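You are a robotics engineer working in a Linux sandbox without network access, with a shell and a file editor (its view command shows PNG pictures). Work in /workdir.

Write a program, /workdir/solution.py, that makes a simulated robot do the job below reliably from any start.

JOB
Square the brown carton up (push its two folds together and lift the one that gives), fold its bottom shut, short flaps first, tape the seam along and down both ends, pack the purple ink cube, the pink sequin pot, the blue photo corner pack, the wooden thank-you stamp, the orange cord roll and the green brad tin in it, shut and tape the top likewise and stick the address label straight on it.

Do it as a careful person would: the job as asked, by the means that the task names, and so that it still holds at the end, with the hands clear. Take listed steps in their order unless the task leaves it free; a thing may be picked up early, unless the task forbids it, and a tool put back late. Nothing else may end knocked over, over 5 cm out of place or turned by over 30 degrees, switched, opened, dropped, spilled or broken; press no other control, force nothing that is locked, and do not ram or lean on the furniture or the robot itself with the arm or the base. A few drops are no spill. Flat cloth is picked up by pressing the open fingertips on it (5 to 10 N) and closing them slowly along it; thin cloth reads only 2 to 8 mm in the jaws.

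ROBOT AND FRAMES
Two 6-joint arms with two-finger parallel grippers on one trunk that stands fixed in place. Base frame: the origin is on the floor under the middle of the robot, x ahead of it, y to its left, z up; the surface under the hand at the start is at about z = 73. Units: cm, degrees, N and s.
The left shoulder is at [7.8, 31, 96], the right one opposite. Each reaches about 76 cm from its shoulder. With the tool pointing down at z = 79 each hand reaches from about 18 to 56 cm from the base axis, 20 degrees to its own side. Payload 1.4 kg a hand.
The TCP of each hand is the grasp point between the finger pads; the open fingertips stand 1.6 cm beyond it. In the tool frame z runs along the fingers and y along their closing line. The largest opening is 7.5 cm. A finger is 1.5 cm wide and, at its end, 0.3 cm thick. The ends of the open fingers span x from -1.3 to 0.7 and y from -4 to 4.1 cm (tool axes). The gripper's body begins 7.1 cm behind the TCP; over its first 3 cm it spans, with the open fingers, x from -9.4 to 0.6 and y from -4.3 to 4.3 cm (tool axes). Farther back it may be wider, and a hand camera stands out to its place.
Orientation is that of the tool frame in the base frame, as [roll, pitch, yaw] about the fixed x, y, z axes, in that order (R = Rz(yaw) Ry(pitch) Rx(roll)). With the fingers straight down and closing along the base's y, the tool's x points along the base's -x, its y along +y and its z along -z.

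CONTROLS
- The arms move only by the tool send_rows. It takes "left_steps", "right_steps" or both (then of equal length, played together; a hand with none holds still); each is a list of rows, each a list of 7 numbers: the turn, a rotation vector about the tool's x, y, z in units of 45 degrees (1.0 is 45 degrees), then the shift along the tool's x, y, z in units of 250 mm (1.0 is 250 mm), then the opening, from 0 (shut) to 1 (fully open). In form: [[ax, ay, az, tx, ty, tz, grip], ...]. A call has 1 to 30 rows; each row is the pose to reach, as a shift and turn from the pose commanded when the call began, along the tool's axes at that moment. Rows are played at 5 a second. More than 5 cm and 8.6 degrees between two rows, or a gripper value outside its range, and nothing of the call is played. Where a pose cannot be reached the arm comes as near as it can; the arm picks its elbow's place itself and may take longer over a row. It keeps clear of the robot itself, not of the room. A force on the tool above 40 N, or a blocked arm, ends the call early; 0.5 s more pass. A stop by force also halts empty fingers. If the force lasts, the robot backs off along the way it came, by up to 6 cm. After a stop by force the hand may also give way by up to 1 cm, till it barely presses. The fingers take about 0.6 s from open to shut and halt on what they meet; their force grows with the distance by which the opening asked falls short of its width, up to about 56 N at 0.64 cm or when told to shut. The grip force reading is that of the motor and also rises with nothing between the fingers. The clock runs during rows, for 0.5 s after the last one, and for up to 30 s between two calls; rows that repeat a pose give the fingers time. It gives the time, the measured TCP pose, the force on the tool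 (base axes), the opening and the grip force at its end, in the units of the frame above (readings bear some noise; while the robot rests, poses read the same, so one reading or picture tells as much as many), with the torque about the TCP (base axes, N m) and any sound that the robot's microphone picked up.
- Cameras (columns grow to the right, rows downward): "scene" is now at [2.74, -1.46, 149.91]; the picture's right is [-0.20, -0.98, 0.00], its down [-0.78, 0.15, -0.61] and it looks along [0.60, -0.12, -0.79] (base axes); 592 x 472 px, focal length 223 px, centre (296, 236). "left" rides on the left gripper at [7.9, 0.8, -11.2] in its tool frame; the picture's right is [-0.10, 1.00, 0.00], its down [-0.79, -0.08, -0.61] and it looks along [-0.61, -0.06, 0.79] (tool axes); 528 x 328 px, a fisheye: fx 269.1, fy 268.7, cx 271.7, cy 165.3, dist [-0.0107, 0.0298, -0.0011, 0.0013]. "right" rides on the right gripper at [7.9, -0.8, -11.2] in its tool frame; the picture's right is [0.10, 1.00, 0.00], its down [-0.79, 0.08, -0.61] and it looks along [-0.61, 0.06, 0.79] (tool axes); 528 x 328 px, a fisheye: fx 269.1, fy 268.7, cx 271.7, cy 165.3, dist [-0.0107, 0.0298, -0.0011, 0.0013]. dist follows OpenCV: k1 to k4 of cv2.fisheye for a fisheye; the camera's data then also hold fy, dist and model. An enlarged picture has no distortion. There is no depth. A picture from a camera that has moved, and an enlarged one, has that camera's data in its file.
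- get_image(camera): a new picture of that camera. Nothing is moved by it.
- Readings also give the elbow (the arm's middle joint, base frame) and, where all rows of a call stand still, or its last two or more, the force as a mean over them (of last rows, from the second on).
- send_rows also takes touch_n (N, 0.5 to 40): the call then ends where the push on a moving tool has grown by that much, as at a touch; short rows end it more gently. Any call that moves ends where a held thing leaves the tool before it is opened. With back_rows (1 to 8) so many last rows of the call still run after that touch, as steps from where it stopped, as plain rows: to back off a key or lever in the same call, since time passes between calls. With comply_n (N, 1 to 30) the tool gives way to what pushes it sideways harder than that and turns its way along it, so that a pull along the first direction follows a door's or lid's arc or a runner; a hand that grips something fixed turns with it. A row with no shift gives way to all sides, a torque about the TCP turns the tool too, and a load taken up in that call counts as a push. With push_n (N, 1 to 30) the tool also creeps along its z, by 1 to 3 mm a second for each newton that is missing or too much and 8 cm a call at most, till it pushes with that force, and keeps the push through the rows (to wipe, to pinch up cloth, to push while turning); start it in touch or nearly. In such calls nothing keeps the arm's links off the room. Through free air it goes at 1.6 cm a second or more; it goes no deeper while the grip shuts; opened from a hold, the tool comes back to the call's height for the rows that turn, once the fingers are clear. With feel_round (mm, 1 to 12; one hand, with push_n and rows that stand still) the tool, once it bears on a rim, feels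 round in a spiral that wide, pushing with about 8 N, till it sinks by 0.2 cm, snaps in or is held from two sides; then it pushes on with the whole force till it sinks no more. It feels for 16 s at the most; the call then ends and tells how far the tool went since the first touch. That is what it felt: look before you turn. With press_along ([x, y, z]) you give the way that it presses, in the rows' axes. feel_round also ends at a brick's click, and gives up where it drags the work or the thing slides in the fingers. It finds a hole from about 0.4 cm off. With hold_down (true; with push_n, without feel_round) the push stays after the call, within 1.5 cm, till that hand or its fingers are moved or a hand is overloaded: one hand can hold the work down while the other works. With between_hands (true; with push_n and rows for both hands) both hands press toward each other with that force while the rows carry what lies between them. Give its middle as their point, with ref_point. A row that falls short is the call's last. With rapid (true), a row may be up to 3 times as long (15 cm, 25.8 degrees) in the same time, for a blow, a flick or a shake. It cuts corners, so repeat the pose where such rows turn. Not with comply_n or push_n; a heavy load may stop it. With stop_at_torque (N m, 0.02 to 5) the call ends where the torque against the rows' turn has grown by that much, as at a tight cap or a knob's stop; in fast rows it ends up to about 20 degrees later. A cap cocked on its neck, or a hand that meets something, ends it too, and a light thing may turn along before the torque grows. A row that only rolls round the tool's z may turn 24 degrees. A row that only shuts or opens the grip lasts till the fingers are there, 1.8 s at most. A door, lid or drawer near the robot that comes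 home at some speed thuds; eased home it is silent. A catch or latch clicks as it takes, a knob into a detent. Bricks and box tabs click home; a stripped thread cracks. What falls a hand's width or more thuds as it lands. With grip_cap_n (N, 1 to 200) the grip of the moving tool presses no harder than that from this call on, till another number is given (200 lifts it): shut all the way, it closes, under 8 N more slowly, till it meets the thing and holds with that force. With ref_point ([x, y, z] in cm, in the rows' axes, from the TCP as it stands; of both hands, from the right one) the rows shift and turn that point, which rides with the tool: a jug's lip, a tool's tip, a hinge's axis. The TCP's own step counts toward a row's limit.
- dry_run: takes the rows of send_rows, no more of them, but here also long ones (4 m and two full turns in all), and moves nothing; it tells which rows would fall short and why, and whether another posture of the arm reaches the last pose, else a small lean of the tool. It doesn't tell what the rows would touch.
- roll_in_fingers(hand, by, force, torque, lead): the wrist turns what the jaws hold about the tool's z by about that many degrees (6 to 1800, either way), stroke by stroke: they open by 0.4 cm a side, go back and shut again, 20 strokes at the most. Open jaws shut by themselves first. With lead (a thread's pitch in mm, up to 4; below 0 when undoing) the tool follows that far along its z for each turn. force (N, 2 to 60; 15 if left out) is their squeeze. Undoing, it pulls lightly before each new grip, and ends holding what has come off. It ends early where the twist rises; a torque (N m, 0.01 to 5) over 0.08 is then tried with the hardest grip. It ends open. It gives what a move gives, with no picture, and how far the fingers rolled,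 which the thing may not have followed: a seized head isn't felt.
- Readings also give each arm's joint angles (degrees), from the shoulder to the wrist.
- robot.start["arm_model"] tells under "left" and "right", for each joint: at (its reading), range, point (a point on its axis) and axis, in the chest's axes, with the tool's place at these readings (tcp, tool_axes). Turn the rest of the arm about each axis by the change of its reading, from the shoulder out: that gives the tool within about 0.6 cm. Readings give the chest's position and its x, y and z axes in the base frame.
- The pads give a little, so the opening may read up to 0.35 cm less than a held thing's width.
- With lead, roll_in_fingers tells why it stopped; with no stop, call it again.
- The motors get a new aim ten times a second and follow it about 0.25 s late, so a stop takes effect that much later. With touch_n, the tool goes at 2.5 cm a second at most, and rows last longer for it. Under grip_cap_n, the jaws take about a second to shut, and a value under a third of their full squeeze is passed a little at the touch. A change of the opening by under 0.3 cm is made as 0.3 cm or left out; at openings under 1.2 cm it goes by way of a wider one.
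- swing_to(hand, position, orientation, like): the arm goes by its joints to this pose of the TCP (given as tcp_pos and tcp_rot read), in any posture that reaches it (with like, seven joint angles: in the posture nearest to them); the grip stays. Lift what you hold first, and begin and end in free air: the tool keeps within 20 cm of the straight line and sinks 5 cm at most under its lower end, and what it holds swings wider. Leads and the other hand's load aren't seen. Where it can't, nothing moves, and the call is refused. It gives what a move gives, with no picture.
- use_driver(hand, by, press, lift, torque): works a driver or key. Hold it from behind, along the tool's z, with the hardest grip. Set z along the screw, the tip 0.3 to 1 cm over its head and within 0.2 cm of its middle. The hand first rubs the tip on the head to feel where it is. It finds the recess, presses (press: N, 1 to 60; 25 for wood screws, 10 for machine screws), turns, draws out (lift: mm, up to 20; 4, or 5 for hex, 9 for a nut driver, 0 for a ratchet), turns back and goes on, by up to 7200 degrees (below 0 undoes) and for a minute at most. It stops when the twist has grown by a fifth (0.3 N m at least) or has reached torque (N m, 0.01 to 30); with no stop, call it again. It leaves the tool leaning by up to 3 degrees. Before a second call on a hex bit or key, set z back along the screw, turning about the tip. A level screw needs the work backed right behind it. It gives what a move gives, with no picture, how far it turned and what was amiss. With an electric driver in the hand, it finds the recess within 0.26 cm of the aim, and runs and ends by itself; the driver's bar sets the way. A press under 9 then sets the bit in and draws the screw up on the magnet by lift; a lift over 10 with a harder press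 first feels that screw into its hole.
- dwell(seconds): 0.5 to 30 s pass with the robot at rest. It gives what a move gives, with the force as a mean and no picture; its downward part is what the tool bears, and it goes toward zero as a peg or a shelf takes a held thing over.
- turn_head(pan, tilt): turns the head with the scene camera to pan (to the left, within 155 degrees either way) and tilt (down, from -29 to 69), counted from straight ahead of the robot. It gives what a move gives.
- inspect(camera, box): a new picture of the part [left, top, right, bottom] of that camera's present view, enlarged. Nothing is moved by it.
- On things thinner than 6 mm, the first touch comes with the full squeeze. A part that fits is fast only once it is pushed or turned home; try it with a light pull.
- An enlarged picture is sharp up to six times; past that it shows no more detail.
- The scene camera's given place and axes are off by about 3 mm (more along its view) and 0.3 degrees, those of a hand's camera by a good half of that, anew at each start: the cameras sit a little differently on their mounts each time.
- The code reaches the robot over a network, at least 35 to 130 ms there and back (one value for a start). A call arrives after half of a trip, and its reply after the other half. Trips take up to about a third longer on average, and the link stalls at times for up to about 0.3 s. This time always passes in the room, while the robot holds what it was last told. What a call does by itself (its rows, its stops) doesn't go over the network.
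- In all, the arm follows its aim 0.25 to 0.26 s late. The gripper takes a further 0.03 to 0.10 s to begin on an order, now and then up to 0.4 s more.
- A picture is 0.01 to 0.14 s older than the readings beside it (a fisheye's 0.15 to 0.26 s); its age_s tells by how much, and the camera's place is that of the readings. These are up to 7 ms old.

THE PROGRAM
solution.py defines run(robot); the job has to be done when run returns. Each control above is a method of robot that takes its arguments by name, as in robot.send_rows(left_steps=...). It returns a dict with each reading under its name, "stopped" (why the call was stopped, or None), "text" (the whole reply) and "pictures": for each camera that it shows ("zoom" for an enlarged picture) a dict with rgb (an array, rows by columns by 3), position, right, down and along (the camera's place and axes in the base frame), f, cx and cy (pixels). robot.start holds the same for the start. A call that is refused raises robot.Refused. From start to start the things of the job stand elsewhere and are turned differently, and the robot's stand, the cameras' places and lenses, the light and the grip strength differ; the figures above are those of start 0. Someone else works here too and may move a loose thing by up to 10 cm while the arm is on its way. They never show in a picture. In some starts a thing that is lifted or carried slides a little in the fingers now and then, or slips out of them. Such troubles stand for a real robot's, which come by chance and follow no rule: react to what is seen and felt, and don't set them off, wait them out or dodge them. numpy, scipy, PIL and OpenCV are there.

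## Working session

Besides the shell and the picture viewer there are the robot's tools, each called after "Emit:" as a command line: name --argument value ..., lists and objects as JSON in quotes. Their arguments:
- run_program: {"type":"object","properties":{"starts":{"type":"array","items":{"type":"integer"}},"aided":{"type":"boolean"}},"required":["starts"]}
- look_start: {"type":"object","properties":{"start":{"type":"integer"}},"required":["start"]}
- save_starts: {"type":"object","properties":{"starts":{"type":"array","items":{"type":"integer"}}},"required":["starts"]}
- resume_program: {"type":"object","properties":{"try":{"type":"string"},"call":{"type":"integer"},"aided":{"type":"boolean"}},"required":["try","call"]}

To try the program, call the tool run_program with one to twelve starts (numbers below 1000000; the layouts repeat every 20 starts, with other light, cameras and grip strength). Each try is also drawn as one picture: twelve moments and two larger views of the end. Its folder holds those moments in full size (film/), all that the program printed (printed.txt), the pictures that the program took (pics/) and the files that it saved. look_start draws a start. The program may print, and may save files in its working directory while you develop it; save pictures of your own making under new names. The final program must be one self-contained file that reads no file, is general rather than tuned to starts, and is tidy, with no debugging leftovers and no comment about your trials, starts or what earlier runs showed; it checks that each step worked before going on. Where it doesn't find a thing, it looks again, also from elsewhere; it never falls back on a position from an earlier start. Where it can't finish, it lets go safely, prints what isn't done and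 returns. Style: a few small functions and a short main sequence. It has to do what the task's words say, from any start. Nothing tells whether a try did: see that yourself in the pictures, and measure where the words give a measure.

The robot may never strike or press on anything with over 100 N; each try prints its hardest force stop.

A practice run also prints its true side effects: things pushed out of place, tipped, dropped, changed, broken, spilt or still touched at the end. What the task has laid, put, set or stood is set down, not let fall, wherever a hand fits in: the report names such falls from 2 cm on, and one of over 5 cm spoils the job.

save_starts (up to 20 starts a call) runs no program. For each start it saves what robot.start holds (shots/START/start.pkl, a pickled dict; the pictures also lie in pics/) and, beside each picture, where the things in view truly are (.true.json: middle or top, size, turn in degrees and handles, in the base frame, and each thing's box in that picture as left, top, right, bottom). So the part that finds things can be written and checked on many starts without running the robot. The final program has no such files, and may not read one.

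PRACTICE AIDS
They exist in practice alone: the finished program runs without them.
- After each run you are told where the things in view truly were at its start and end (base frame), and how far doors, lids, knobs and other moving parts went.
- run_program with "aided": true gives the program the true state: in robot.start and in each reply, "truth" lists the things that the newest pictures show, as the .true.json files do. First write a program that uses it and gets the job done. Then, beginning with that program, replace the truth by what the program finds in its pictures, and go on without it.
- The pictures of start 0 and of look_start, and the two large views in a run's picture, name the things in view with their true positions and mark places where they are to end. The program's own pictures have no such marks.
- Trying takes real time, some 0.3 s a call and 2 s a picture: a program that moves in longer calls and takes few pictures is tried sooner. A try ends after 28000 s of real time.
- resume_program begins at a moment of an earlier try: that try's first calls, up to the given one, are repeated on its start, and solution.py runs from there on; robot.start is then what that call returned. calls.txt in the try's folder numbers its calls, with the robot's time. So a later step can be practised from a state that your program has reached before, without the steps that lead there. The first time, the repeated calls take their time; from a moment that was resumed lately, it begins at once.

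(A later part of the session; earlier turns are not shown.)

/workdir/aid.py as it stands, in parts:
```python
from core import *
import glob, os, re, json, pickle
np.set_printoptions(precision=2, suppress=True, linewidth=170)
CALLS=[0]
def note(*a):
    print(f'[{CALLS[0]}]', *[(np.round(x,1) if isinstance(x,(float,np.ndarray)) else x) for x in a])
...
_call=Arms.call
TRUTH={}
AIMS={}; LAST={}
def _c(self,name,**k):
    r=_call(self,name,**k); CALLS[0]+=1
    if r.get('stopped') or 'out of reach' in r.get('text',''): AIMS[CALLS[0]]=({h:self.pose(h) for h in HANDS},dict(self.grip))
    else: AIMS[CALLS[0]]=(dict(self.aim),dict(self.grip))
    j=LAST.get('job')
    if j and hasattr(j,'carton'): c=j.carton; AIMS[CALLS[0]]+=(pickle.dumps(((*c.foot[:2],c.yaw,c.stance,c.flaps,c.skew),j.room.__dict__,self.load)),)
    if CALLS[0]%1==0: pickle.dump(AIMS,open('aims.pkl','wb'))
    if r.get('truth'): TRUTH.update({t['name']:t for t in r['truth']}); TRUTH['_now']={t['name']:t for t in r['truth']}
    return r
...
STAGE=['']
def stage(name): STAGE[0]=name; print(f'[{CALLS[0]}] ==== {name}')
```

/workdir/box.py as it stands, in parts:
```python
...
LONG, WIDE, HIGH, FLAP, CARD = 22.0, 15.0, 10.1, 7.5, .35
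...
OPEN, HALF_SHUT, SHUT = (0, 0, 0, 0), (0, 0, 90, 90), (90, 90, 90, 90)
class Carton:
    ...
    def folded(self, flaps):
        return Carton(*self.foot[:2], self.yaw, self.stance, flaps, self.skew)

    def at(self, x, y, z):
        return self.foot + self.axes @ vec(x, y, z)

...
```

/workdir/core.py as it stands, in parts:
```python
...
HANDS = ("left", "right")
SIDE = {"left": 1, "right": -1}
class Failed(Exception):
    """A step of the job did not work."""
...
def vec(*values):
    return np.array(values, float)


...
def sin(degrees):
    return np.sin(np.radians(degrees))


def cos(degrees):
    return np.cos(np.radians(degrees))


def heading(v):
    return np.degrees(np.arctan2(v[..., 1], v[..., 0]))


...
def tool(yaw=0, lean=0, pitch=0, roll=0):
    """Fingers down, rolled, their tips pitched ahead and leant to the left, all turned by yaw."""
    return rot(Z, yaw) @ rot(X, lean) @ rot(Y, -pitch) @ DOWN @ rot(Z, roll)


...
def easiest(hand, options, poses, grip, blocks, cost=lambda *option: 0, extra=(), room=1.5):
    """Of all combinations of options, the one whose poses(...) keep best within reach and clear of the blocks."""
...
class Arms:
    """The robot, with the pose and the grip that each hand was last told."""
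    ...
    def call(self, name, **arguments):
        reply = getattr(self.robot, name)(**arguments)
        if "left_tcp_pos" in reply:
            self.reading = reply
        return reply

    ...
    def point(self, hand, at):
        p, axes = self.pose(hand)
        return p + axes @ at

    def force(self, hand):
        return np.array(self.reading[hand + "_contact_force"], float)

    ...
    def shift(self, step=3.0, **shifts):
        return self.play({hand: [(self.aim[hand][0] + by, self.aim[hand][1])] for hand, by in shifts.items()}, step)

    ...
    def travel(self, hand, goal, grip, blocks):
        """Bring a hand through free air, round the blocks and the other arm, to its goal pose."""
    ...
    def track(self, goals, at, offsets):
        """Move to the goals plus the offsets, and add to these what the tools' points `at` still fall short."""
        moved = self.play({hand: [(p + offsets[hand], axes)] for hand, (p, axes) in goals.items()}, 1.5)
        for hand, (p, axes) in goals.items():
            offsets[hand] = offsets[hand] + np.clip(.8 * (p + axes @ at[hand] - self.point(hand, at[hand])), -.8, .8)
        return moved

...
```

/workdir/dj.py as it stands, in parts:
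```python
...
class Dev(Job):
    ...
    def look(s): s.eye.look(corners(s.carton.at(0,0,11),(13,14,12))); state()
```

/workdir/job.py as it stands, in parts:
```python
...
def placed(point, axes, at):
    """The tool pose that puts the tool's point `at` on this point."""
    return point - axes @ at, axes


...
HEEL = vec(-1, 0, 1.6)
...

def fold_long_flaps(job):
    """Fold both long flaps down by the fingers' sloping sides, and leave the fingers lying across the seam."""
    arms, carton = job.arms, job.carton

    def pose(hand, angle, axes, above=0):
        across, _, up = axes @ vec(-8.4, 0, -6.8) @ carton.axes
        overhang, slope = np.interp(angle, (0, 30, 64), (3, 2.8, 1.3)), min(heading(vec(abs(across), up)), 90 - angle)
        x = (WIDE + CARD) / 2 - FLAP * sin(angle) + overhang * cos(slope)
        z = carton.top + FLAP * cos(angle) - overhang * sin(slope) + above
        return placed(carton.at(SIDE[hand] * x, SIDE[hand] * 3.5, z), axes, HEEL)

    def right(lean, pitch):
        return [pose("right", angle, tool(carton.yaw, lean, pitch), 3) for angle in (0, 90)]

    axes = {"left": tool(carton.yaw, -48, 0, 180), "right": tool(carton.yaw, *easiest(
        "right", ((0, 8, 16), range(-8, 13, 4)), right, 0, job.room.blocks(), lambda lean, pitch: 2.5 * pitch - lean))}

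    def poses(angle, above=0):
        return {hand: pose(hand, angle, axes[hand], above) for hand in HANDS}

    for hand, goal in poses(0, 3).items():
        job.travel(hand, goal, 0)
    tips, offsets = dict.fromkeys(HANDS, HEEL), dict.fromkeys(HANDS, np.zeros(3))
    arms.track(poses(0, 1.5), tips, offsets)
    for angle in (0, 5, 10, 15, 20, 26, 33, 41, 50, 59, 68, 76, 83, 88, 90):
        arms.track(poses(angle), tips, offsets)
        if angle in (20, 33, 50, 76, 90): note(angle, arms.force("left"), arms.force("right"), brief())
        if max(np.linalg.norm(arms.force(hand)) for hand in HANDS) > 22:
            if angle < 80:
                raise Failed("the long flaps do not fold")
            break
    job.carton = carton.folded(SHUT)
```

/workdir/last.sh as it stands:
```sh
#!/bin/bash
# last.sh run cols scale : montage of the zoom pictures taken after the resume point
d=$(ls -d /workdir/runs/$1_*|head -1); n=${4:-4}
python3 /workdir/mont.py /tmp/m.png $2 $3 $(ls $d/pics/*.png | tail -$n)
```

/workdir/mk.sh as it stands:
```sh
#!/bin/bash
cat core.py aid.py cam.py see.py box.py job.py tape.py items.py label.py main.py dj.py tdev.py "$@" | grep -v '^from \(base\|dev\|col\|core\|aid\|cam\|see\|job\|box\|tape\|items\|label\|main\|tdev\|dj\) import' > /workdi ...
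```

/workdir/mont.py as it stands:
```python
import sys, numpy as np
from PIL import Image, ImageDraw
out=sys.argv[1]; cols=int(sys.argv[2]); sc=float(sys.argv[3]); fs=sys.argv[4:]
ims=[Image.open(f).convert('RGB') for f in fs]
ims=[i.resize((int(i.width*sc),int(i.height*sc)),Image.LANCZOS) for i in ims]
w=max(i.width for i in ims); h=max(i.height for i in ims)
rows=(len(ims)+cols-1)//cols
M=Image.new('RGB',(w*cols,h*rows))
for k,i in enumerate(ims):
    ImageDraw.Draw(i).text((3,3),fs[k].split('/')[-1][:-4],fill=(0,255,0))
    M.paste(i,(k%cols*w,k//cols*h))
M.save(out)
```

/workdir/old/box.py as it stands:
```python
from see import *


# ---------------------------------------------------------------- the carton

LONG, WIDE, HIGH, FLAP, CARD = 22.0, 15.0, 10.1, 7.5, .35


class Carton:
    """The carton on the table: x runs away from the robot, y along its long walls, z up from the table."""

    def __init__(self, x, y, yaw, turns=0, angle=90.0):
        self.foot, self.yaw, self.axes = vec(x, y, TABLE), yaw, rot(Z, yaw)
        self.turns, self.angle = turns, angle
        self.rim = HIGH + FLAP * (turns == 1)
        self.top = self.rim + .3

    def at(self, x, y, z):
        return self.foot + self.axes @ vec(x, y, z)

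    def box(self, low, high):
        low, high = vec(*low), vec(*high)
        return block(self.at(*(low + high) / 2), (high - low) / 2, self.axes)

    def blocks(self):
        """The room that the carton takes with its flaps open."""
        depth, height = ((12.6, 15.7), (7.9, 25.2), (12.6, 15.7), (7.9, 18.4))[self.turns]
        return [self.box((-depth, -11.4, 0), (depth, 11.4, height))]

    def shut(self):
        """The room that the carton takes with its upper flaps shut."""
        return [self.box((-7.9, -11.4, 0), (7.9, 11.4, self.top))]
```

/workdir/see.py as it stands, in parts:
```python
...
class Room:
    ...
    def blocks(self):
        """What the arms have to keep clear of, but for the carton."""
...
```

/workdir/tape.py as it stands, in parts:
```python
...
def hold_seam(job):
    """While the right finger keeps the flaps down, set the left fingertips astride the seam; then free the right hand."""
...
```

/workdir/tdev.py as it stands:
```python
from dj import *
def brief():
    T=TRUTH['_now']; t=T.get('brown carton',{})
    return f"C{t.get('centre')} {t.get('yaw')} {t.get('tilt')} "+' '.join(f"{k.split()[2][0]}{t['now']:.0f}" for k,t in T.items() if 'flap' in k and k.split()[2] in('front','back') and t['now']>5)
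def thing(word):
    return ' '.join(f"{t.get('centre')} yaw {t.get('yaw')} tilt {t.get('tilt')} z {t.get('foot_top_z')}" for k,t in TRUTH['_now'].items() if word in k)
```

```bash
cd /workdir; grep -n "====\| set \|left it" runs/091_start1/printed.txt | cut -c1-150 | head -40; sed -n '/==== short/,$p' runs/091_start1/printed.txt | cut -c1-170 | head -100
```

```text
1:[258] ==== purple ink cube
10:[268] set [-0.   0.1  0.3] [ 0.3 -0.6 -0.7] [30.6, 6.9, 74.3] yaw -90.0 tilt 0 z [73.1, 75.5] C[49.3, -23.9, 78.2] -85.0 90 b90
11:[271] left it [30.5, 6.8, 74.2] yaw -90.0 tilt 0 z [73.0, 75.4]
19:[285] set [0.2 0.1 0. ] [ 0.3  0.9 -0.4] [44.1, -18.6, 76.0] yaw -172.0 tilt 31 z [73.7, 78.2] C[49.3, -23.8, 78.2] -85.0 90 f90 b90
20:[288] left it [44.3, -18.4, 74.9] yaw -168.0 tilt 0 z [73.7, 76.1]
21:[289] ==== pink sequin pot
30:[301] set [-0.   0.1  0. ] [ 0.4 -0.3  0.3] [30.3, 8.4, 74.4] yaw -134.0 tilt 0 z [73.0, 75.8] C[49.3, -23.8, 78.2] -85.0 90 b90
31:[304] left it [30.3, 8.4, 74.4] yaw -134.0 tilt 0 z [73.0, 75.8]
39:[317] set [-0.2 -0.2 -1. ] [ 1.9  0.2 -1.6] [40.3, -30.9, 75.7] yaw 7.0 tilt 21 z [73.5, 77.9] C[49.3, -23.8, 78.2] -85.0 90 b90 f90
40:[320] left it [40.3, -31.2, 75.1] yaw 4.0 tilt 0 z [73.7, 76.5]
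41:[322] ==== blue photo corner pack
50:[336] set [-0.1 -0.  -1.2] [0.9 0.8 0.1] [38.7, -21.6, 75.6] yaw 102.0 tilt 26 z [73.4, 77.9] C[49.1, -23.8, 78.2] -84.0 90 b90 f90
51:[339] left it [38.5, -20.9, 75.0] yaw 102.0 tilt 0 z [73.7, 76.3]
52:[340] ==== wooden stamp
61:[350] set [ 0.3 -0.   0.3] [-1.6 -0.3  0.5] [30.8, 8.1, 74.3] yaw -89.0 tilt 0 z [73.0, 75.6] C[48.8, -23.6, 78.2] -84.0 90 
62:[353] left it [30.8, 8.1, 74.3] yaw -89.0 tilt 0 z [73.0, 75.6]
70:[364] set [ 0.  -0.  -1.4] [1.1 1.2 1.1] [44.5, -27.6, 75.6] yaw -86.0 tilt 25 z [73.2, 77.9] C[48.8, -23.6, 78.2] -84.0 90 f90 b90
71:[367] left it [44.9, -27.9, 75.0] yaw -77.0 tilt 0 z [73.7, 76.3]
72:[369] ==== orange cord roll
81:[380] set [ 0.1 -0.  -0.1] [ 0.1  0.3 -0.3] [30.1, 8.2, 74.6] yaw -127.0 tilt 1 z [73.0, 76.1] C[48.8, -23.6, 78.2] -84.0 90 b90
82:[383] left it [30.1, 8.2, 74.5] yaw -127.0 tilt 0 z [73.0, 76.0]
90:[396] set [ 0.1 -0.  -1.1] [-1.  -0.3  2.8] [43.8, -23.7, 75.5] yaw -165.0 tilt 20 z [73.3, 77.7] C[48.8, -23.6, 78.2] -84.0 90 f90 b90
91:[399] left it [44.3, -23.5, 74.9] yaw -166.0 tilt 0 z [73.4, 76.4]
92:[400] ==== green brad tin
100:[412] set [ 0.2 -0.  -1.2] [-0.9 -0.4  0.1] [39.6, -26.2, 75.5] yaw -52.0 tilt 27 z [73.3, 77.7] C[48.7, -23.6, 78.2] -83.0 90 b90 f90
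101:[415] left it [39.4, -26.5, 74.6] yaw -51.0 tilt 6 z [73.3, 76.0]
104:[419] ==== slide
108:[427] ==== short
117:[459] ==== slide
121:[467] ==== long
128:[486] ==== hold
136:[498] ==== gun
138:[507] ==== tape
[427] ==== short
[427] easiest left (0,) margin 45.0 gap 2.6
[427] easiest right (0,) margin 17.0 gap 2.6
[444] 90 [0.2 1.8 4.6] [ 0.6 -1.6  4.2] [ 0.  -0.5 -0.2] [0.1 0.7 0.1]
[444]  C[48.5, -15.6, 78.2] yaw-89 tilt90 rtf=95 ltf=98 lbf=90 w 88.9
[451] 140 [ 1.6 -4.5  3.6] [-1.7  3.2  3.1] [-0.2  1.  -0.4] [ 0.3 -0.8 -0.2]
[451]  C[48.5, -15.6, 78.2] yaw-89 tilt90 rtf=146 ltf=149 lbf=90 rbf=90 bbf=90 w 88.9
[459]  C[48.5, -15.5, 78.2] yaw-89 tilt90 rtf=89 w 88.9
[459] carton [ 40.3 -16.1] 1.5 skew 1.2 [  4.  -0.  86. 104.] fit 77.4 moved [-0.1  0.1 -0. ] err [-0.6 -0.5  0.5]
[459] ==== slide
[459] easiest left (40, 3) margin 40.0 gap 6.9
[467]  C[48.5, -13.2, 78.2] yaw-54 tilt90 w 88.9
[467] carton [ 41.8 -18.1] 37.1 skew 0.7 [-2.  2. 86. 94.] fit 88.2 moved [-0.2  0.4  0.1] err [-0.5 -0.4  1.1]
[467] ==== long
[467] easiest right (0, -8) margin 13.0 gap 11.8
[476] 20 [4.3 0.3 6.7] [-1.6 -2.   4.5] C[48.6, -13.5, 78.2] -54.0 90 f18
[478] 33 [ 2.5 -1.8  7.4] [ 0.1 -0.5 19.1] C[48.6, -13.5, 78.2] -54.0 90 b16 f37
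[480] 50 [ 4.9  7.8 14.1] [-2.4 -3.8 13.2] C[47.4, -13.4, 78.2] -49.0 90 b43 f51
[483] 76 [ 0.9  8.5 10. ] [-3.4 -5.1  8.9] C[44.3, -11.3, 78.2] -28.0 90 f70 b66 f90
[486] 90 [-0.3  3.2 10. ] [ 2.3 -0.3  6.1] C[44.3, -11.4, 78.2] -27.0 90 f90 b90 f90
[486] ==== hold
[487] easiest left (0, 34) margin 64.0 gap 3.7
[487] TIGHT way left -1.9 23
[492] press 0 [-0. -0.  0.] [-0.  -0.1  0.5] [-2.1 -0.3 10.3] C[44.3, -11.3, 78.2] -27.0 90 b90 f90
[493] press 7.0 [-1.1  1.4 -1.6] [-0.1 -0.1  0.2] [-1.9  2.2 19.4] C[44.3, -11.3, 78.2] -27.0 90 b90 f90
[494] press 8.8 [-1.4  1.8 -2. ] [-0.2 -0.1  0.1] [-2.2  3.1 21. ] C[44.3, -11.3, 78.2] -27.0 90 b90 f90
[498]  C[44.3, -11.4, 78.2] yaw-27 tilt90 ltf=90 ftf=90 btf=53 lbf=90 rtf=90 fbf=90 w 89.0
[498] carton [ 44.7 -20.1] 49.6 skew -7.4 [102.  85.  98. 106.] fit 46.6 moved [ 2.9 -2.  12.6] err [  3.9  -1.9 -13.4]
[498] ==== gun
[505] gun 2.2
[507] ==== tape
[507] TIGHT way right 0.3 23
[510] -15 2 err [-0.2  0.2  0.3] true [ -4.1 -19.    0.7] F [ 1. -2.  1.] C[44.3, -11.4, 78.2] -27.0 90 f9
[511] pose [-0.6 -0.4 -1.2 -1.8  2.5  0.1] 83.8
[511] roller seen [ -1.6 -14.4   1.4] true [ -4.1 -19.    0.7]
[512] -15 -4.8 err [ 0.1 -0.2  0.2] true [ -2.7 -20.2  -5.2] F [ 1. -1.  1.] C[44.3, -11.4, 78.2] -27.0 90 f9
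[513] -14 -4.8 err [-0.1  0.  -0.3] true [ -2.5 -18.9  -5.8] F [ 1. -4.  0.] C[44.3, -11.4, 78.2] -27.0 90 f9
[514] -12.6 -4.8 err [-0.2  2.5  0.4] true [ -1.9 -15.3  -5.3] F [ 0. -3. -0.] C[44.3, -11.4, 78.2] -27.0 90 f9
[515] -12.6 -4.8 err [-0.2  4.9  0.9] true [ -1.3 -13.   -4.8] F [ 1. -4.  0.] C[44.3, -11.4, 78.2] -27.0 90 f9
[516] -12.6 -4.8 err [0.5 0.8 0.1] true [ -0.4 -13.1  -6. ] F [ 2. -8.  0.] heard: rip C[44.3, -11.4, 78.2] -27.0 90 f9
[517] -12.6 -4.0 err [ 0.3  0.8 -0.2] true [ -0.7 -13.   -5.4] F [ 2. -6. -1.] C[44.3, -11.4, 78.2] -27.0 90 f9
[518] -12.6 -3.2 err [0.1 0.8 0. ] true [ -0.9 -13.   -4.4] F [ 1. -8. -2.] heard: snap, rip C[44.3, -11.4, 78.2] -27.0 90 f9
[519] -12.6 -2.4 err [-0.   0.8 -0.1] true [ -0.9 -12.9  -3.7] F [ 1. -7. -1.] C[44.3, -11.4, 78.2] -27.0 90 f9
[520] -12.6 -1.6 err [-0.1  0.8 -0.1] true [ -0.9 -12.9  -2.9] F [ 3. -5. -2.] C[44.3, -11.4, 78.2] -27.0 90 f9
[521] -12.6 -0.8 err [-0.   0.8 -0. ] true [ -0.9 -12.9  -2.1] F [ 2. -5. -1.] C[44.3, -11.4, 78.2] -27.0 90 f9
[522] -12.6 0 err [-0.1  0.4  0.1] true [ -1.1 -13.1  -1.3] F [ 1. -5. -1.] C[44.3, -11.4, 78.2] -27.0 90 f9
[523] -12.6 2.8 err [-0.2  1.  -0.1] true [ -1.1 -12.2   1.4] F [-0.  0. -1.] C[44.3, -11.4, 78.2] -27.0 90 f9
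[524] -9.8 2.8 err [-0.1  0.6  0.1] true [-0.3 -9.8  1.6] F [ 1. -2. -0.] C[44.3, -11.4, 78.2] -27.0 90 f9
[525] -9.8 1.2 err [0.1 0.5 0.8] true [-0.5 -9.8  1.2] F [-2. -0. 10.] C[44.3, -11.4, 78.2] -27.0 90 f9
[526] -9.8 1.2 err [0.  0.4 0.6] true [-0.2 -9.7  1.2] F [-1. -2. 13.] C[44.3, -11.4, 78.2] -27.0 90 f9
[527] -8.6 1.2 err [-0.2  1.1  0.6] true [-0.1 -7.9  1.1] F [-1.  0. 10.] C[44.3, -11.4, 78.2] -27.0 90 f9
[528] -7.2 1.2 err [-0.1  0.7  0.5] true [ 0.2 -6.8  1.1] F [ 0. -3. 12.] C[44.3, -11.4, 78.2] -27.0 90 f9
[529] -5.8 1.2 err [-0.   0.5  0.5] true [ 0.7 -5.7  1.1] F [-0. -3. 10.] C[44.3, -11.4, 78.2] -27.0 90 f9
[530] -4.4 1.2 err [ 0.2 -0.4  0.5] true [ 0.8 -5.4  1.1] F [ 1. -4. 13.] C[44.3, -11.4, 78.2] -27.0 90 f9
[531] -3.0 1.2 err [ 0.4 -1.5  0.7] true [ 1.3 -5.1  1.3] F [-1. -5. 14.] C[44.3, -11.4, 78.2] -27.0 90 f9
[532] -1.6 1.2 err [ 0.9 -2.7  0.8] true [ 1.3 -5.2  1.1] F [-1. -4. 15.] C[44.3, -11.4, 78.2] -27.0 90 f9
[533] easiest left (3, -80, 52, -60) margin 21.0 gap 2.2
[533] TIGHT way left -2.5 23
[538] press 0 [ 0. -0. -0.] [-0.2 -0.1  0.6] [-2.3  4.2  4.7] C[44.3, -11.4, 78.2] -27.0 90 f91 f90 b44
[539] press 7.0 [-0.5  1.3 -1.9] [-0.3  0.   0.2] [-2.6  3.8 13.2] C[44.3, -11.4, 78.2] -27.0 90 f91 f90 b44
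[540] press 10.4 [-0.7  2.  -2.7] [-0.3  0.1  0.1] [-1.3  5.6 18.8] C[44.3, -11.4, 78.2] -27.0 90 f91 f90 b44
[541] -0.6 1.2 err [ 1.  -0.3  1. ] true [ 2.2 -1.8  1.3] F [-0. -2. 16.] heard: snap C[44.3, -11.4, 78.2] -27.0 90 f9
[542] 0.6 1.2 err [ 0.9 -0.9  1.3] true [ 1.9 -1.4  1.2] F [ 0. -2. 15.] C[44.3, -11.4, 78.2] -27.0 90 f9
[543] 1.8 1.2 err [ 0.6 -1.3  1.7] true [ 2.  -1.   1.2] F [-0. -2. 14.] C[44.3, -11.4, 78.2] -27.0 90 f9
[544] 3.0 1.2 err [ 0.8 -1.8  1.9] true [ 2.1 -0.8  1.3] F [-1. -1. 14.] C[44.3, -11.4, 78.2] -27.0 90 f9
[545] 4.2 1.2 err [ 0.9 -2.1  2.2] true [ 2.3 -0.2  1.3] F [-1. -1. 13.] C[44.3, -11.4, 78.2] -27.0 90 f9
[546] 5.4 1.2 err [ 0.9 -1.6  2.2] true [2.7 1.3 1.3] F [ 1. -2. 11.] C[44.3, -11.4, 78.2] -27.0 90 f9
[547] 6.6 1.2 err [ 1.1 -1.4  2.4] true [3.  2.3 1.3] F [-1. -2. 13.] C[44.3, -11.4, 78.2] -27.0 90 f9
[548] 7.8 1.2 err [ 1.1 -1.1  2.6] true [3.2 3.5 1.3] F [ 0. -1. 12.] C[44.3, -11.4, 78.2] -27.0 90 f9
[549] 9.0 1.2 err [ 1.2 -1.   2.9] true [3.2 4.2 1.3] F [ 1. -2. 13.] C[44.3, -11.4, 78.2] -27.0 90 f9
[550] 10.2 1.2 err [ 1.  -1.1  2.8] true [3.1 4.8 1.2] F [ 1. -2. 14.] C[44.3, -11.4, 78.2] -27.0 90 f9
[551] 10.8 1.2 err [ 0.3 -1.6  3. ] true [2.5 5.1 1.4] F [-0. -1. 10.] C[44.3, -11.4, 78.2] -27.0 90 f9
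[552] 11.5 2.2 err [-0.4 -1.9  2.4] true [2.  6.  1.3] F [ 0. -1.  5.] C[44.3, -11.4, 78.2] -27.0 90 f9
[553] 14 2 err [-0.7 -2.1  2.5] true [2.1 8.  1.3] F [-1. -2.  7.] C[44.3, -11.4, 78.2] -27.0 90 f9
[554] 14 -0.7 err [ 0.2 -2.   4.3] true [2.2 7.6 1.1] F [-0.  2. 16.] C[44.3, -11.4, 78.2] -27.0 90 f9
[555] 12.6 -0.7 err [-0.8 -2.4  4.2] true [0.9 5.9 1.3] F [-1.  1. 12.] C[44.3, -11.4, 78.2] -27.0 90 f9
[556] 12.6 -0.7 err [-2.  -3.4  4.3] true [-0.6  5.2  1.3] F [ 1.  0. 12.] C[44.3, -11.4, 78.2] -27.0 90 f9
[557] 12.6 -1.4 err [-2.  -3.7  4.9] true [-0.8  4.8  1.2] F [ 1.  2. 15.] C[44.3, -11.4, 78.2] -27.0 90 f9
[558] 12.6 -2.1 err [-2.1 -4.   5.6] true [-0.9  4.3  1.3] F [ 1.  1. 15.] C[44.3, -11.4, 78.2] -27.0 90 f9
[559] 12.6 -2.8 err [-2.2 -4.3  6.1] true [-1.2  4.1  1.2] F [ 2.  2. 16.] C[44.3, -11.4, 78.2] -27.0 90 f9
[560] 12.6 -3.5 err [-2.7 -4.6  6.2] true [-2.1  3.9  0.7] F [-1.  3. 18.] C[44.3, -11.4, 78.2] -27.0 90 f9
[561] 12.6 -4.2 err [-2.5 -4.6  6.6] true [-2.2  3.9  0.7] F [-2.  6. 16.] C[44.3, -11.4, 78.2] -27.0 90 f9
[562] 12.6 -4.9 err [-2.3 -4.6  7. ] true [-2.   3.8  0.6] F [ 0.  6. 19.] C[44.3, -11.4, 78.2] -27.0 90 f9
[563] 12.6 -4.9 err [-1.7 -4.9  6.9] true [-2.   3.7  0.7] F [-1.  8. 16.] C[44.3, -11.4, 78.2] -27.0 90 f9
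[564] 12.6 -4.9 err [-1.1 -5.2  6.9] true [-2.   3.5  0.6] F [-2.  8. 16.] C[44.3, -11.4, 78.2] -27.0 90 f9
[565] 12.6 -4.9 err [-0.5 -5.5  6.9] true [-2.1  3.5  0.6] F [-3.  6. 16.] C[44.3, -11.4, 78.2] -27.0 90 f9
[566] 12.6 -4.9 err [ 0.1 -5.9  7. ] true [-2.1  3.4  0.5] F [-3.  4. 16.] C[44.3, -11.4, 78.2] -27.0 90 f9
[567] 12.6 -4.9 err [ 0.8 -6.3  7.1] true [-2.2  3.4  0.5] F [-1.  2. 14.] C[44.3, -11.4, 78.2] -27.0 90 f9
[568] 13.1 -4.9 err [ 0.4 -3.8  6.4] true [-2.3  5.1  0.7] F [ 5. -8. 14.] C[44.3, -11.4, 78.2] -27.0 90 f9
[569] STOPPED ["right hand out of reach, approached as far as the arm can: row 3 (row 3: the arm would meet the robot's body; short by 1.0 cm and 0.0 degrees)"]
Traceback (most recent call last):
  File "solution.py", line 1583, in run
    seal(job)
    ~~~~^^^^^
  File "solution.py", line 1508, in seal
    stage("tape"); tape_seam(job)
```

```bash
cd /workdir && python3 - <<'E'
s=open('aid.py').read()
s=s.replace("import glob, os, re, json, pickle","import glob, os, re, json, pickle, time\nT0=time.time(); SPENT={}")
s=s.replace("    r=_call(self,name,**k); CALLS[0]+=1\n","    t=time.time(); r=_call(self,name,**k); CALLS[0]+=1; SPENT[name]=SPENT.get(name,0)+time.time()-t\n")
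s=s.replace("print(f'[{CALLS[0]}] ==== {name}')","print(f'[{CALLS[0]}] ==== {name} wall {time.time()-T0:.0f} cpu {time.process_time():.0f}',{k:round(v) for k,v in SPENT.items()})")
s=s.replace("if CALLS[0]%1==0: pickle.dump(AIMS,open('aims.pkl','wb'))","pickle.dump(AIMS,open('aims.pkl','wb'))")
open('aid.py','w').write(s)
s=open('job.py').read()
a=s.index('def fold_long_flaps')
s=s[:a]+'''def fold_long_flaps(job):
    """Fold both long flaps down by the fingers' sloping sides, and leave the fingers lying across the seam."""
    arms, carton = job.arms, job.carton

    def pose(hand, angle, axes, above=0):
        across, _, up = axes @ vec(-8.4, 0, -6.8) @ carton.axes
        overhang, slope = np.interp(angle, (0, 60), (2.4, 3)), min(heading(vec(abs(across), up)), 90 - angle)
        x = (WIDE + CARD) / 2 - FLAP * sin(angle) + overhang * cos(slope)
        z = carton.top + FLAP * cos(angle) - overhang * sin(slope) + above
        return placed(carton.at(SIDE[hand] * x, SIDE[hand] * 2.5, z), axes, HEEL)

    def right(lean, pitch):
        return [pose("right", angle, tool(carton.yaw, lean, pitch), 3) for angle in (0, 90)]

    axes = {"left": tool(carton.yaw, -48, 0, 180), "right": tool(carton.yaw, *easiest(
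        "right", ((0, 8, 16), range(-8, 13, 4)), right, 0, job.room.blocks(), lambda lean, pitch: 2.5 * pitch - lean))}

    def poses(angle, above=0):
        return {hand: pose(hand, angle, axes[hand], above) for hand in HANDS}

    for hand, goal in poses(0, 3).items():
        job.travel(hand, goal, 0)
    tips, offsets = dict.fromkeys(HANDS, HEEL), dict.fromkeys(HANDS, np.zeros(3))
    arms.track(poses(0, 1.5), tips, offsets)
    for angle in (0, 5, 10, 15, 20, 26, 33, 41, 50, 59, 68, 76, 83, 88, 90):
        before = dict(offsets)
        arms.track(poses(angle), tips, offsets)
        if angle > 55:
            offsets = {hand: vec(*before[hand][:2], offsets[hand][2]) for hand in HANDS}
        note(angle, *[arms.force(h) @ carton.axes for h in HANDS], *[offsets[h] @ carton.axes for h in HANDS], brief())
        if max(np.linalg.norm(arms.force(hand)) for hand in HANDS) > 25:
            if angle < 80:
                raise Failed("the long flaps do not fold")
            break
    arms.shift(.5, right=1.7 * carton.axes @ X)
    note(*[arms.force(h) @ carton.axes for h in HANDS], *[(arms.point(h, HEEL) - carton.at(0, 0, carton.top)) @ carton.axes for h in HANDS], brief())
    job.carton = carton.folded(SHUT)
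'''
open('job.py','w').write(s)
E
cat > t3.py <<'E'
from tdev import *
def run(robot):
    job=Dev(robot,'091',467)
    stage("long"); fold_long_flaps(job)
    stage("hold"); hold_seam(job)
    stage("end")
E
./mk.sh t3.py
```

```text
(no output)
```

Emit:
resume_program --try "091_start1" --call 467 --aided true

```text
start 1: the program crashed; ended at 1027 s after 12 calls; force stops 0; side effects: swap carton back top is still touched; swap carton front top is still touched; picture: runs/092_start1/film.png
truly, at the start (base frame, cm): brown carton middle [41.7, -12.7, 73.2], turned -106.0 degrees; purple ink cube middle [35.2, 30.9, 74.6], turned -102.0 degrees; brown carton inside top [37.4, -11.5, 80.8], turned -106.0 degrees; pink sequin pot middle [34.1, 23.4, 74.8], turned -97.0 degrees; blue photo corner pack middle [33.0, 15.9, 74.7], turned -101.0 degrees; wooden thank-you stamp middle [42.7, 29.8, 74.7], turned -96.0 degrees; orange cord roll middle [41.6, 22.3, 74.9], turned -100.0 degrees; green brad tin middle [40.5, 14.8, 74.5], turned -95.0 degrees; address label middle [55.6, 11.2, 80.5], turned -80.0 degrees; brown carton left bottom flap middle [34.5, -7.0, 73.8], turned to 0.0 degrees (shut 90.0, open 0.0); brown carton front bottom flap middle [33.2, -10.2, 73.2], turned to 0.0 degrees (shut 90.0, open 0.0); brown carton left wall middle [42.7, -9.3, 73.8], turned to 2.0 degrees (shut 90.0, open 0.0); brown carton back bottom flap middle [29.0, -24.6, 74.1], turned to 0.0 degrees (shut 90.0, open 0.0); supplies tray middle [37.9, 22.8, 73.5], turned -98.0 degrees; brown carton back wall middle [37.5, -27.1, 74.1], turned to 178.0 degrees (shut 90.0, open 0.0); brown carton left top flap middle [50.8, -11.7, 73.8], turned to 0.0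 degrees (shut 90.0, open 0.0)
truly, at the end (base frame, cm): brown carton middle [49.4, -13.7, 78.2], turned -54.0 degrees; purple ink cube middle [42.8, -11.6, 74.9], turned -140.0 degrees; brown carton inside top [43.3, -18.2, 73.8], turned -54.0 degrees; pink sequin pot middle [45.5, -24.9, 75.1], turned 37.0 degrees; blue photo corner pack middle [39.4, -16.3, 75.0], turned 130.0 degrees; wooden thank-you stamp middle [48.3, -19.4, 75.0], turned -50.0 degrees; orange cord roll middle [45.9, -15.8, 74.9], turned -142.0 degrees; green brad tin middle [42.8, -20.5, 74.4], turned -24.0 degrees; address label middle [55.6, 11.2, 80.5], turned -80.0 degrees; brown carton back top flap middle [38.2, -22.2, 86.9], turned to 19.0 degrees (shut 90.0, open 0.0); brown carton front top flap middle [47.0, -15.5, 85.6], turned to 52.1 degrees (shut 90.0, open 0.0); brown carton left top flap middle [39.0, -12.3, 82.9], turned to 90.0 degrees (shut 90.0, open 0.0); brown carton right top flap middle [47.6, -24.3, 83.0], turned to 88.7 degrees (shut 90.0, open 0.0); brown carton left wall middle [36.7, -9.3, 78.2], turned to 88.9 degrees (shut 90.0, open 0.0); brown carton back wall middle [37.2, -23.0, 78.2], turned to 91.1 degrees (shut 90.0, open 0.0); brown carton front bottom flap middle [46.4, -15.9, 73.2], turned to 90.0 degrees (shut 90.0, open 0.0)
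truly, parts that move: brown carton left bottom flap turns from 90 (shut) to 0 (open) degrees: 0 at the start, 0 to 90 on the way, 89.7 at the end; brown carton front bottom flap turns from 90 (shut) to 0 (open) degrees: 0 at the start, 0 to 90.3 on the way, 90 at the end; brown carton left wall turns from 90 (shut) to 0 (open) degrees: 2 at the start, 2 to 88.9 on the way, 88.9 at the end; brown carton back bottom flap turns from 90 (shut) to 0 (open) degrees: 0 at the start, 0 to 90.2 on the way, 90 at the end; brown carton back wall turns from 90 (shut) to 0 (open) degrees: 178 at the start, 91.1 to 178 on the way, 91.1 at the end; brown carton left top flap turns from 90 (shut) to 0 (open) degrees: 0 at the start, -3.1 to 149 on the way, 90 at the end; window handle turns from 0 (shut) to 90 (open) degrees: 0 at the start, 0 to 0 on the way, 0 at the end; brown carton back top flap turns from 90 (shut) to 0 (open) degrees: 0.3 at the start, -1.4 to 19 on the way, 19 at the end
[467] ==== long wall 595 cpu 1 {}
[467] easiest right (0, -8) margin 12.0 gap 13.6
[472] 0 [0.9 2.3 4.4] [-0.2  0.   0.8] [-0.7 -0.1 -0.4] [ 0.1 -0.4  0.1] C[49.2, -13.2, 78.2] -53.0 90 f90
[473] 5 [1.  3.7 7.9] [-1.9  0.6 -1.6] [-1.   0.3 -1.1] [ 0.1 -0.3  0.1] C[49.4, -13.5, 78.2] -54.0 90 
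[474] 10 [1.6 4.8 7.8] [-1.4  0.8 -1. ] [-1.4  0.8 -1.7] [ 0.2 -0.2  0.1] C[49.5, -13.7, 78.2] -54.0 90 f6
[475] 15 [2.  2.6 9.6] [-1.6 -0.5 -0.9] [-1.7  1.4 -2.5] [ 0.3 -0.3  0. ] C[49.5, -13.7, 78.2] -54.0 90 f10
[476] 20 [ 3.  -0.4  8.4] [-1.2  0.5  6.3] [-1.8  1.9 -3.3] [ 0.6 -0.3 -0.1] C[49.5, -13.7, 78.2] -54.0 90 f17
[477] 26 [ 0.4  0.7 10.4] [-1.9 -0.1 10.3] [-1.6  2.3 -4.1] [ 1.3 -0.3 -0.6] C[49.5, -13.7, 78.2] -54.0 90 f25 f90
[478] 33 [-0.  -4.9  9.3] [ 0.3 -0.1 21.4] [-1.   2.7 -4.5] [ 2.3 -0.3 -1.3] C[49.5, -13.7, 78.2] -54.0 90 b6 f38 f90
[479] 41 [ 0.2 -2.2 10.4] [ 1.7  0.4 30.2] [-0.5  2.6 -4.3] [ 2.8 -0.3 -2. ] C[49.4, -13.7, 78.2] -54.0 90 b19 f52
Traceback (most recent call last):
  File "solution.py", line 1587, in run
    stage("long"); fold_long_flaps(job)
                   ~~~~~~~~~~~~~~~^^^^^
  File "solution.py", line 1008, in fold_long_flaps
    raise Failed("the long flaps do not fold")
<run_path>.Failed: the long flaps do not fold
```

```bash
cd /workdir && cat > t3.py <<'E'
from tdev import *
def run(robot):
    job=Dev(robot,'091',467)
    old=Arms.track
    def track(s,*a):
        r=old(s,*a); c=job.carton; T=TRUTH['_now']
        if CALLS[0]>=474:
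            note('tip',(s.point('right',HEEL)-c.at(0,0,c.top))@c.axes,'b',[t['now'] for k,t in T.items() if 'back top' in k],'T',np.array(s.reading['right_torque'])@c.axes*100,'rot',Rotation.from_matrix(s.pose('right')[1]@s.aim['right'][1].T).as_rotvec(degrees=True)@c.axes)
            s.call('inspect',camera='right',box=[170,80,370,280]); s.call('inspect',camera='left',box=[120,0,420,300])
        return r
    Arms.track=track
    stage("long"); fold_long_flaps(job)
E
./mk.sh t3.py
```

```text
(no output)
```

Emit:
resume_program --try "091_start1" --call 467 --aided true

```text
start 1: the program crashed; ended at 1028 s after 24 calls; force stops 0; side effects: swap carton back top is still touched; swap carton front top is still touched; picture: runs/093_start1/film.png
truly, at the start (base frame, cm): brown carton middle [41.7, -12.7, 73.2], turned -106.0 degrees; purple ink cube middle [35.2, 30.9, 74.6], turned -102.0 degrees; brown carton inside top [37.4, -11.5, 80.8], turned -106.0 degrees; pink sequin pot middle [34.1, 23.4, 74.8], turned -97.0 degrees; blue photo corner pack middle [33.0, 15.9, 74.7], turned -101.0 degrees; wooden thank-you stamp middle [42.7, 29.8, 74.7], turned -96.0 degrees; orange cord roll middle [41.6, 22.3, 74.9], turned -100.0 degrees; green brad tin middle [40.5, 14.8, 74.5], turned -95.0 degrees; address label middle [55.6, 11.2, 80.5], turned -80.0 degrees; brown carton left bottom flap middle [34.5, -7.0, 73.8], turned to 0.0 degrees (shut 90.0, open 0.0); brown carton front bottom flap middle [33.2, -10.2, 73.2], turned to 0.0 degrees (shut 90.0, open 0.0); brown carton left wall middle [42.7, -9.3, 73.8], turned to 2.0 degrees (shut 90.0, open 0.0); brown carton back bottom flap middle [29.0, -24.6, 74.1], turned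 to 0.0 degrees (shut 90.0, open 0.0); supplies tray middle [37.9, 22.8, 73.5], turned -98.0 degrees; brown carton back wall middle [37.5, -27.1, 74.1], turned to 178.0 degrees (shut 90.0, open 0.0); brown carton left top flap middle [50.8, -11.7, 73.8], turned to 0.0 degrees (shut 90.0, open 0.0)
truly, at the end (base frame, cm): brown carton middle [49.5, -13.7, 78.2], turned -54.0 degrees; purple ink cube middle [42.9, -11.6, 74.9], turned -140.0 degrees; wooden thank-you stamp middle [48.4, -19.4, 75.0], turned -50.0 degrees; address label middle [55.6, 11.2, 80.5], turned -80.0 degrees; brown carton back top flap middle [38.2, -22.2, 86.9], turned to 18.7 degrees (shut 90.0, open 0.0); brown carton front top flap middle [47.0, -15.5, 85.6], turned to 53.8 degrees (shut 90.0, open 0.0); brown carton left top flap middle [39.1, -12.3, 82.9], turned to 90.0 degrees (shut 90.0, open 0.0); brown carton right top flap middle [47.7, -24.3, 83.0], turned to 88.7 degrees (shut 90.0, open 0.0); brown carton left wall middle [36.8, -9.3, 78.2], turned to 88.9 degrees (shut 90.0, open 0.0); brown carton back wall middle [37.2, -22.9, 78.2], turned to 91.1 degrees (shut 90.0, open 0.0); brown carton left bottom flap middle [39.1, -12.3, 73.5], turned to 89.7 degrees (shut 90.0, open 0.0); brown carton right wall middle [50.0, -27.4, 78.2], turned to 88.9 degrees (shut 90.0, open 0.0); brown carton right bottom flap middle [47.7, -24.3, 73.5], turned to 89.7 degrees (shut 90.0, open 0.0); label feeder middle [58.2, 11.6, 76.7], turned -80.0 degrees; carton leaflet middle [74.7, -21.8, 86.3], turned -90.0 degrees; supplies tray middle [38.3, 22.9, 73.5], turned -97.0 degrees
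truly, parts that move: brown carton left bottom flap turns from 90 (shut) to 0 (open) degrees: 0 at the start, 0 to 89.7 on the way, 89.7 at the end; brown carton front bottom flap turns from 90 (shut) to 0 (open) degrees: 0 at the start, 0 to 90 on the way, 90 at the end; brown carton left wall turns from 90 (shut) to 0 (open) degrees: 2 at the start, 2 to 88.9 on the way, 88.9 at the end; brown carton back bottom flap turns from 90 (shut) to 0 (open) degrees: 0 at the start, 0 to 90 on the way, 90 at the end; brown carton back wall turns from 90 (shut) to 0 (open) degrees: 178 at the start, 91.1 to 178 on the way, 91.1 at the end; brown carton left top flap turns from 90 (shut) to 0 (open) degrees: 0 at the start, 0 to 90.1 on the way, 90 at the end; window handle turns from 0 (shut) to 90 (open) degrees: 0 at the start, 0 to 0 on the way, 0 at the end; brown carton back top flap turns from 90 (shut) to 0 (open) degrees: -1.3 at the start, -1.3 to 18.7 on the way, 18.7 at the end
[467] ==== long wall 0 cpu 1 {}
[467] easiest right (0, -8) margin 12.0 gap 13.6
[472] 0 [-0.2  3.3  5.5] [-0.3  0.2  0.9] [-0.6 -0.1 -0.5] [ 0.2 -0.4  0.1] C[49.3, -13.2, 78.2] -53.0 90 f90 b90
[473] 5 [1.  4.  6.6] [-1.5  0.4 -0.5] [-1.   0.3 -1.1] [ 0.1 -0.2  0.1] C[49.5, -13.5, 78.2] -54.0 90 f90 b90
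[474] tip [-8.6 -2.6  6.1] b [-1.3] T [ 1.4  0.2 -2. ] rot [-0.2 -0.6  0.5]
[476] 10 [2.1 3.5 8.1] [-1.4  1.1  0.2] [-1.5  0.9 -1.8] [ 0.2 -0.1  0.1] C[49.5, -13.7, 78.2] -54.0 90 f5 f90 b90
[477] tip [-8.  -2.5  6. ] b [-0.3] T [-1. -3. -1.] rot [-0.2 -0.5  0.6]
[479] 15 [ 3.  -0.2  8.7] [-2.3 -0.4  0.7] [-1.8  1.5 -2.6] [ 0.3 -0.2  0. ] C[49.5, -13.7, 78.2] -54.0 90 f11 f90 b90
[480] tip [-7.8 -2.5  6. ] b [1.1] T [  0.8 -10.6   3. ] rot [-0.3  0.3  0.6]
[482] 20 [ 2.6 -3.6  7. ] [-2.3 -0.4  3.3] [-1.7  2.  -3.4] [ 0.6 -0.2 -0.2] C[49.5, -13.7, 78.2] -54.0 90 f19 f90 b90
[483] tip [-7.4 -2.5  5.9] b [3.4] T [ -1.5 -25.2   2. ] rot [-0.5  2.   0.8]
[485] 26 [ 1.8 -2.2  9.8] [-2.3 -1.1 10.6] [-1.5  2.4 -4.2] [ 1.3 -0.2 -0.6] C[49.5, -13.7, 78.2] -54.0 90 f26 f90 b90
[486] tip [-7.1 -2.5  5.8] b [6.7] T [ -1.7 -48.8  -4. ] rot [-1.1  4.1  1. ]
[488] 33 [ 0.8 -4.6  9. ] [-0.6  0.2 23.3] [-1.   2.8 -4.6] [ 2.2 -0.2 -1.3] C[49.5, -13.7, 78.2] -54.0 90 b7 f38 f90 b90
[489] tip [-5.8 -2.5  5. ] b [18.6] T [ -1.7 -58.8  -1. ] rot [-1.1  5.4  1.2]
[491] 41 [ 0.1 -2.7  9.6] [ 1.  -0.8 29.2] [-0.4  2.7 -4.3] [ 2.7 -0.2 -1.9] C[49.5, -13.7, 78.2] -54.0 90 b19 f54 f90 b90
Traceback (most recent call last):
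  File "solution.py", line 1595, in run
    stage("long"); fold_long_flaps(job)
                   ~~~~~~~~~~~~~~~^^^^^
  File "solution.py", line 1008, in fold_long_flaps
    raise Failed("the long flaps do not fold")
<run_path>.Failed: the long flaps do not fold
```

```bash
cd /workdir; ./last.sh 093 6 .42 12
```

```text
(no output)
```

View /tmp/m.png

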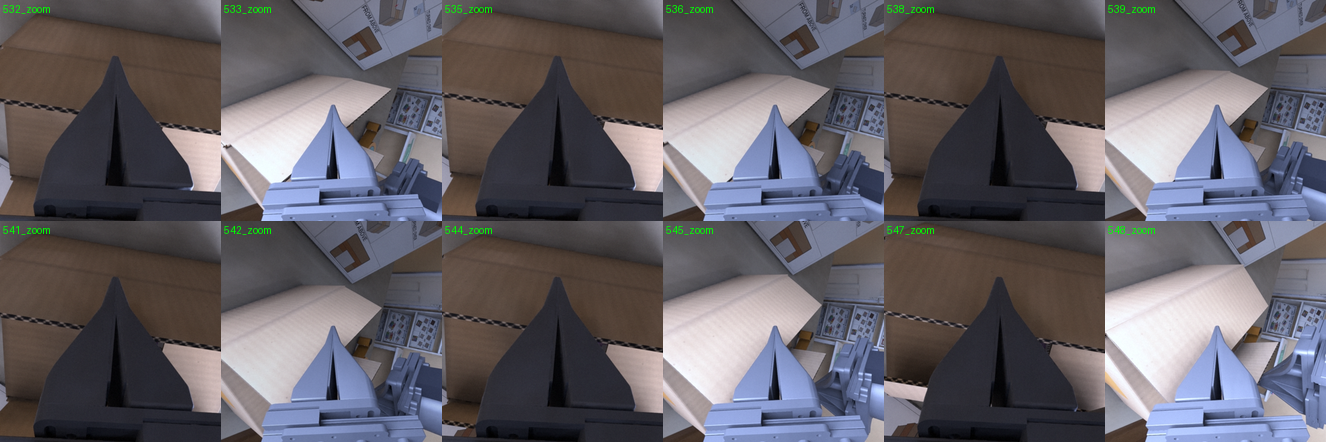

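```bash
cd /workdir && python3 - <<'E'
s=open('job.py').read()
a=s.index('def fold_long_flaps')
s=s[:a]+'''def fold_long_flaps(job):
    """Fold both long flaps down by the fingers' sloping sides, and leave the fingers lying across the seam."""
    arms, carton = job.arms, job.carton

    def pose(hand, angle, axes, above=0):
        slope = min(26 if hand == "left" else 50, 90 - angle)
        x = (WIDE + CARD) / 2 - FLAP * sin(angle) + 2.1 * cos(slope)
        z = carton.top + FLAP * cos(angle) - 2.1 * sin(slope) + above
        return placed(carton.at(SIDE[hand] * x, SIDE[hand] * 2.5, z), axes, HEEL)

    def right(lean, pitch):
        return [pose("right", angle, tool(carton.yaw, lean, pitch), 3) for angle in (-10, 90)]

    axes = {"left": tool(carton.yaw, -48, 0, 180 + ROLL), "right": tool(carton.yaw, *easiest(
        "right", ((0, 8, 16), range(-8, 13, 4)), right, 0, job.room.blocks(), lambda lean, pitch: 2.5 * abs(pitch + 4) - lean))}

    def poses(angle, above=0):
        return {hand: pose(hand, angle, axes[hand], above) for hand in HANDS}

    for hand, goal in poses(-10, 3).items():
        job.travel(hand, goal, 0)
    tips, offsets = dict.fromkeys(HANDS, HEEL), dict.fromkeys(HANDS, np.zeros(3))
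    arms.track(poses(-10, 1.5), tips, offsets)
    for angle in (-10, -4, 1, 6, 11, 16, 21, 27, 34, 42, 50, 59, 68, 76, 83, 88, 90):
        before = dict(offsets)
        arms.track(poses(angle), tips, offsets)
        for hand in HANDS:
            if angle > (55 if hand == "left" else 0):
                flap = carton.axes @ vec(-SIDE[hand] * sin(angle), 0, cos(angle))
                excess = arms.force(hand) @ flap - np.interp(angle, (0, 10, 25, 60, 90), (2, 8, 8, 2, 0))
                offsets[hand] = offsets[hand] + flap * (np.clip(excess / 18, -.3, .5) - (offsets[hand] - before[hand]) @ flap)
        note(angle, *[arms.force(h) @ carton.axes for h in HANDS], *[(arms.point(h, HEEL) - poses(angle)[h][0] - axes[h] @ HEEL) @ carton.axes for h in HANDS], brief())
        if max(np.linalg.norm(arms.force(hand)) for hand in HANDS) > 25:
            if angle < 80:
                raise Failed("the long flaps do not fold")
            break
    job.carton = carton.folded(SHUT)
ROLL = 12 * np.sign((tool(0, -48, 0, 192) - tool(0, -48, 0, 180))[2] @ vec(-8.4, 0, -6.8))
'''
open('job.py','w').write(s)
E
cat > t3.py <<'E'
from tdev import *
def run(robot):
    job=Dev(robot,'091',467)
    note(ROLL)
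    stage("long"); fold_long_flaps(job)
    job.look()
    stage("hold"); hold_seam(job)
    stage("end")
E
./mk.sh t3.py
```

```text
(no output)
```

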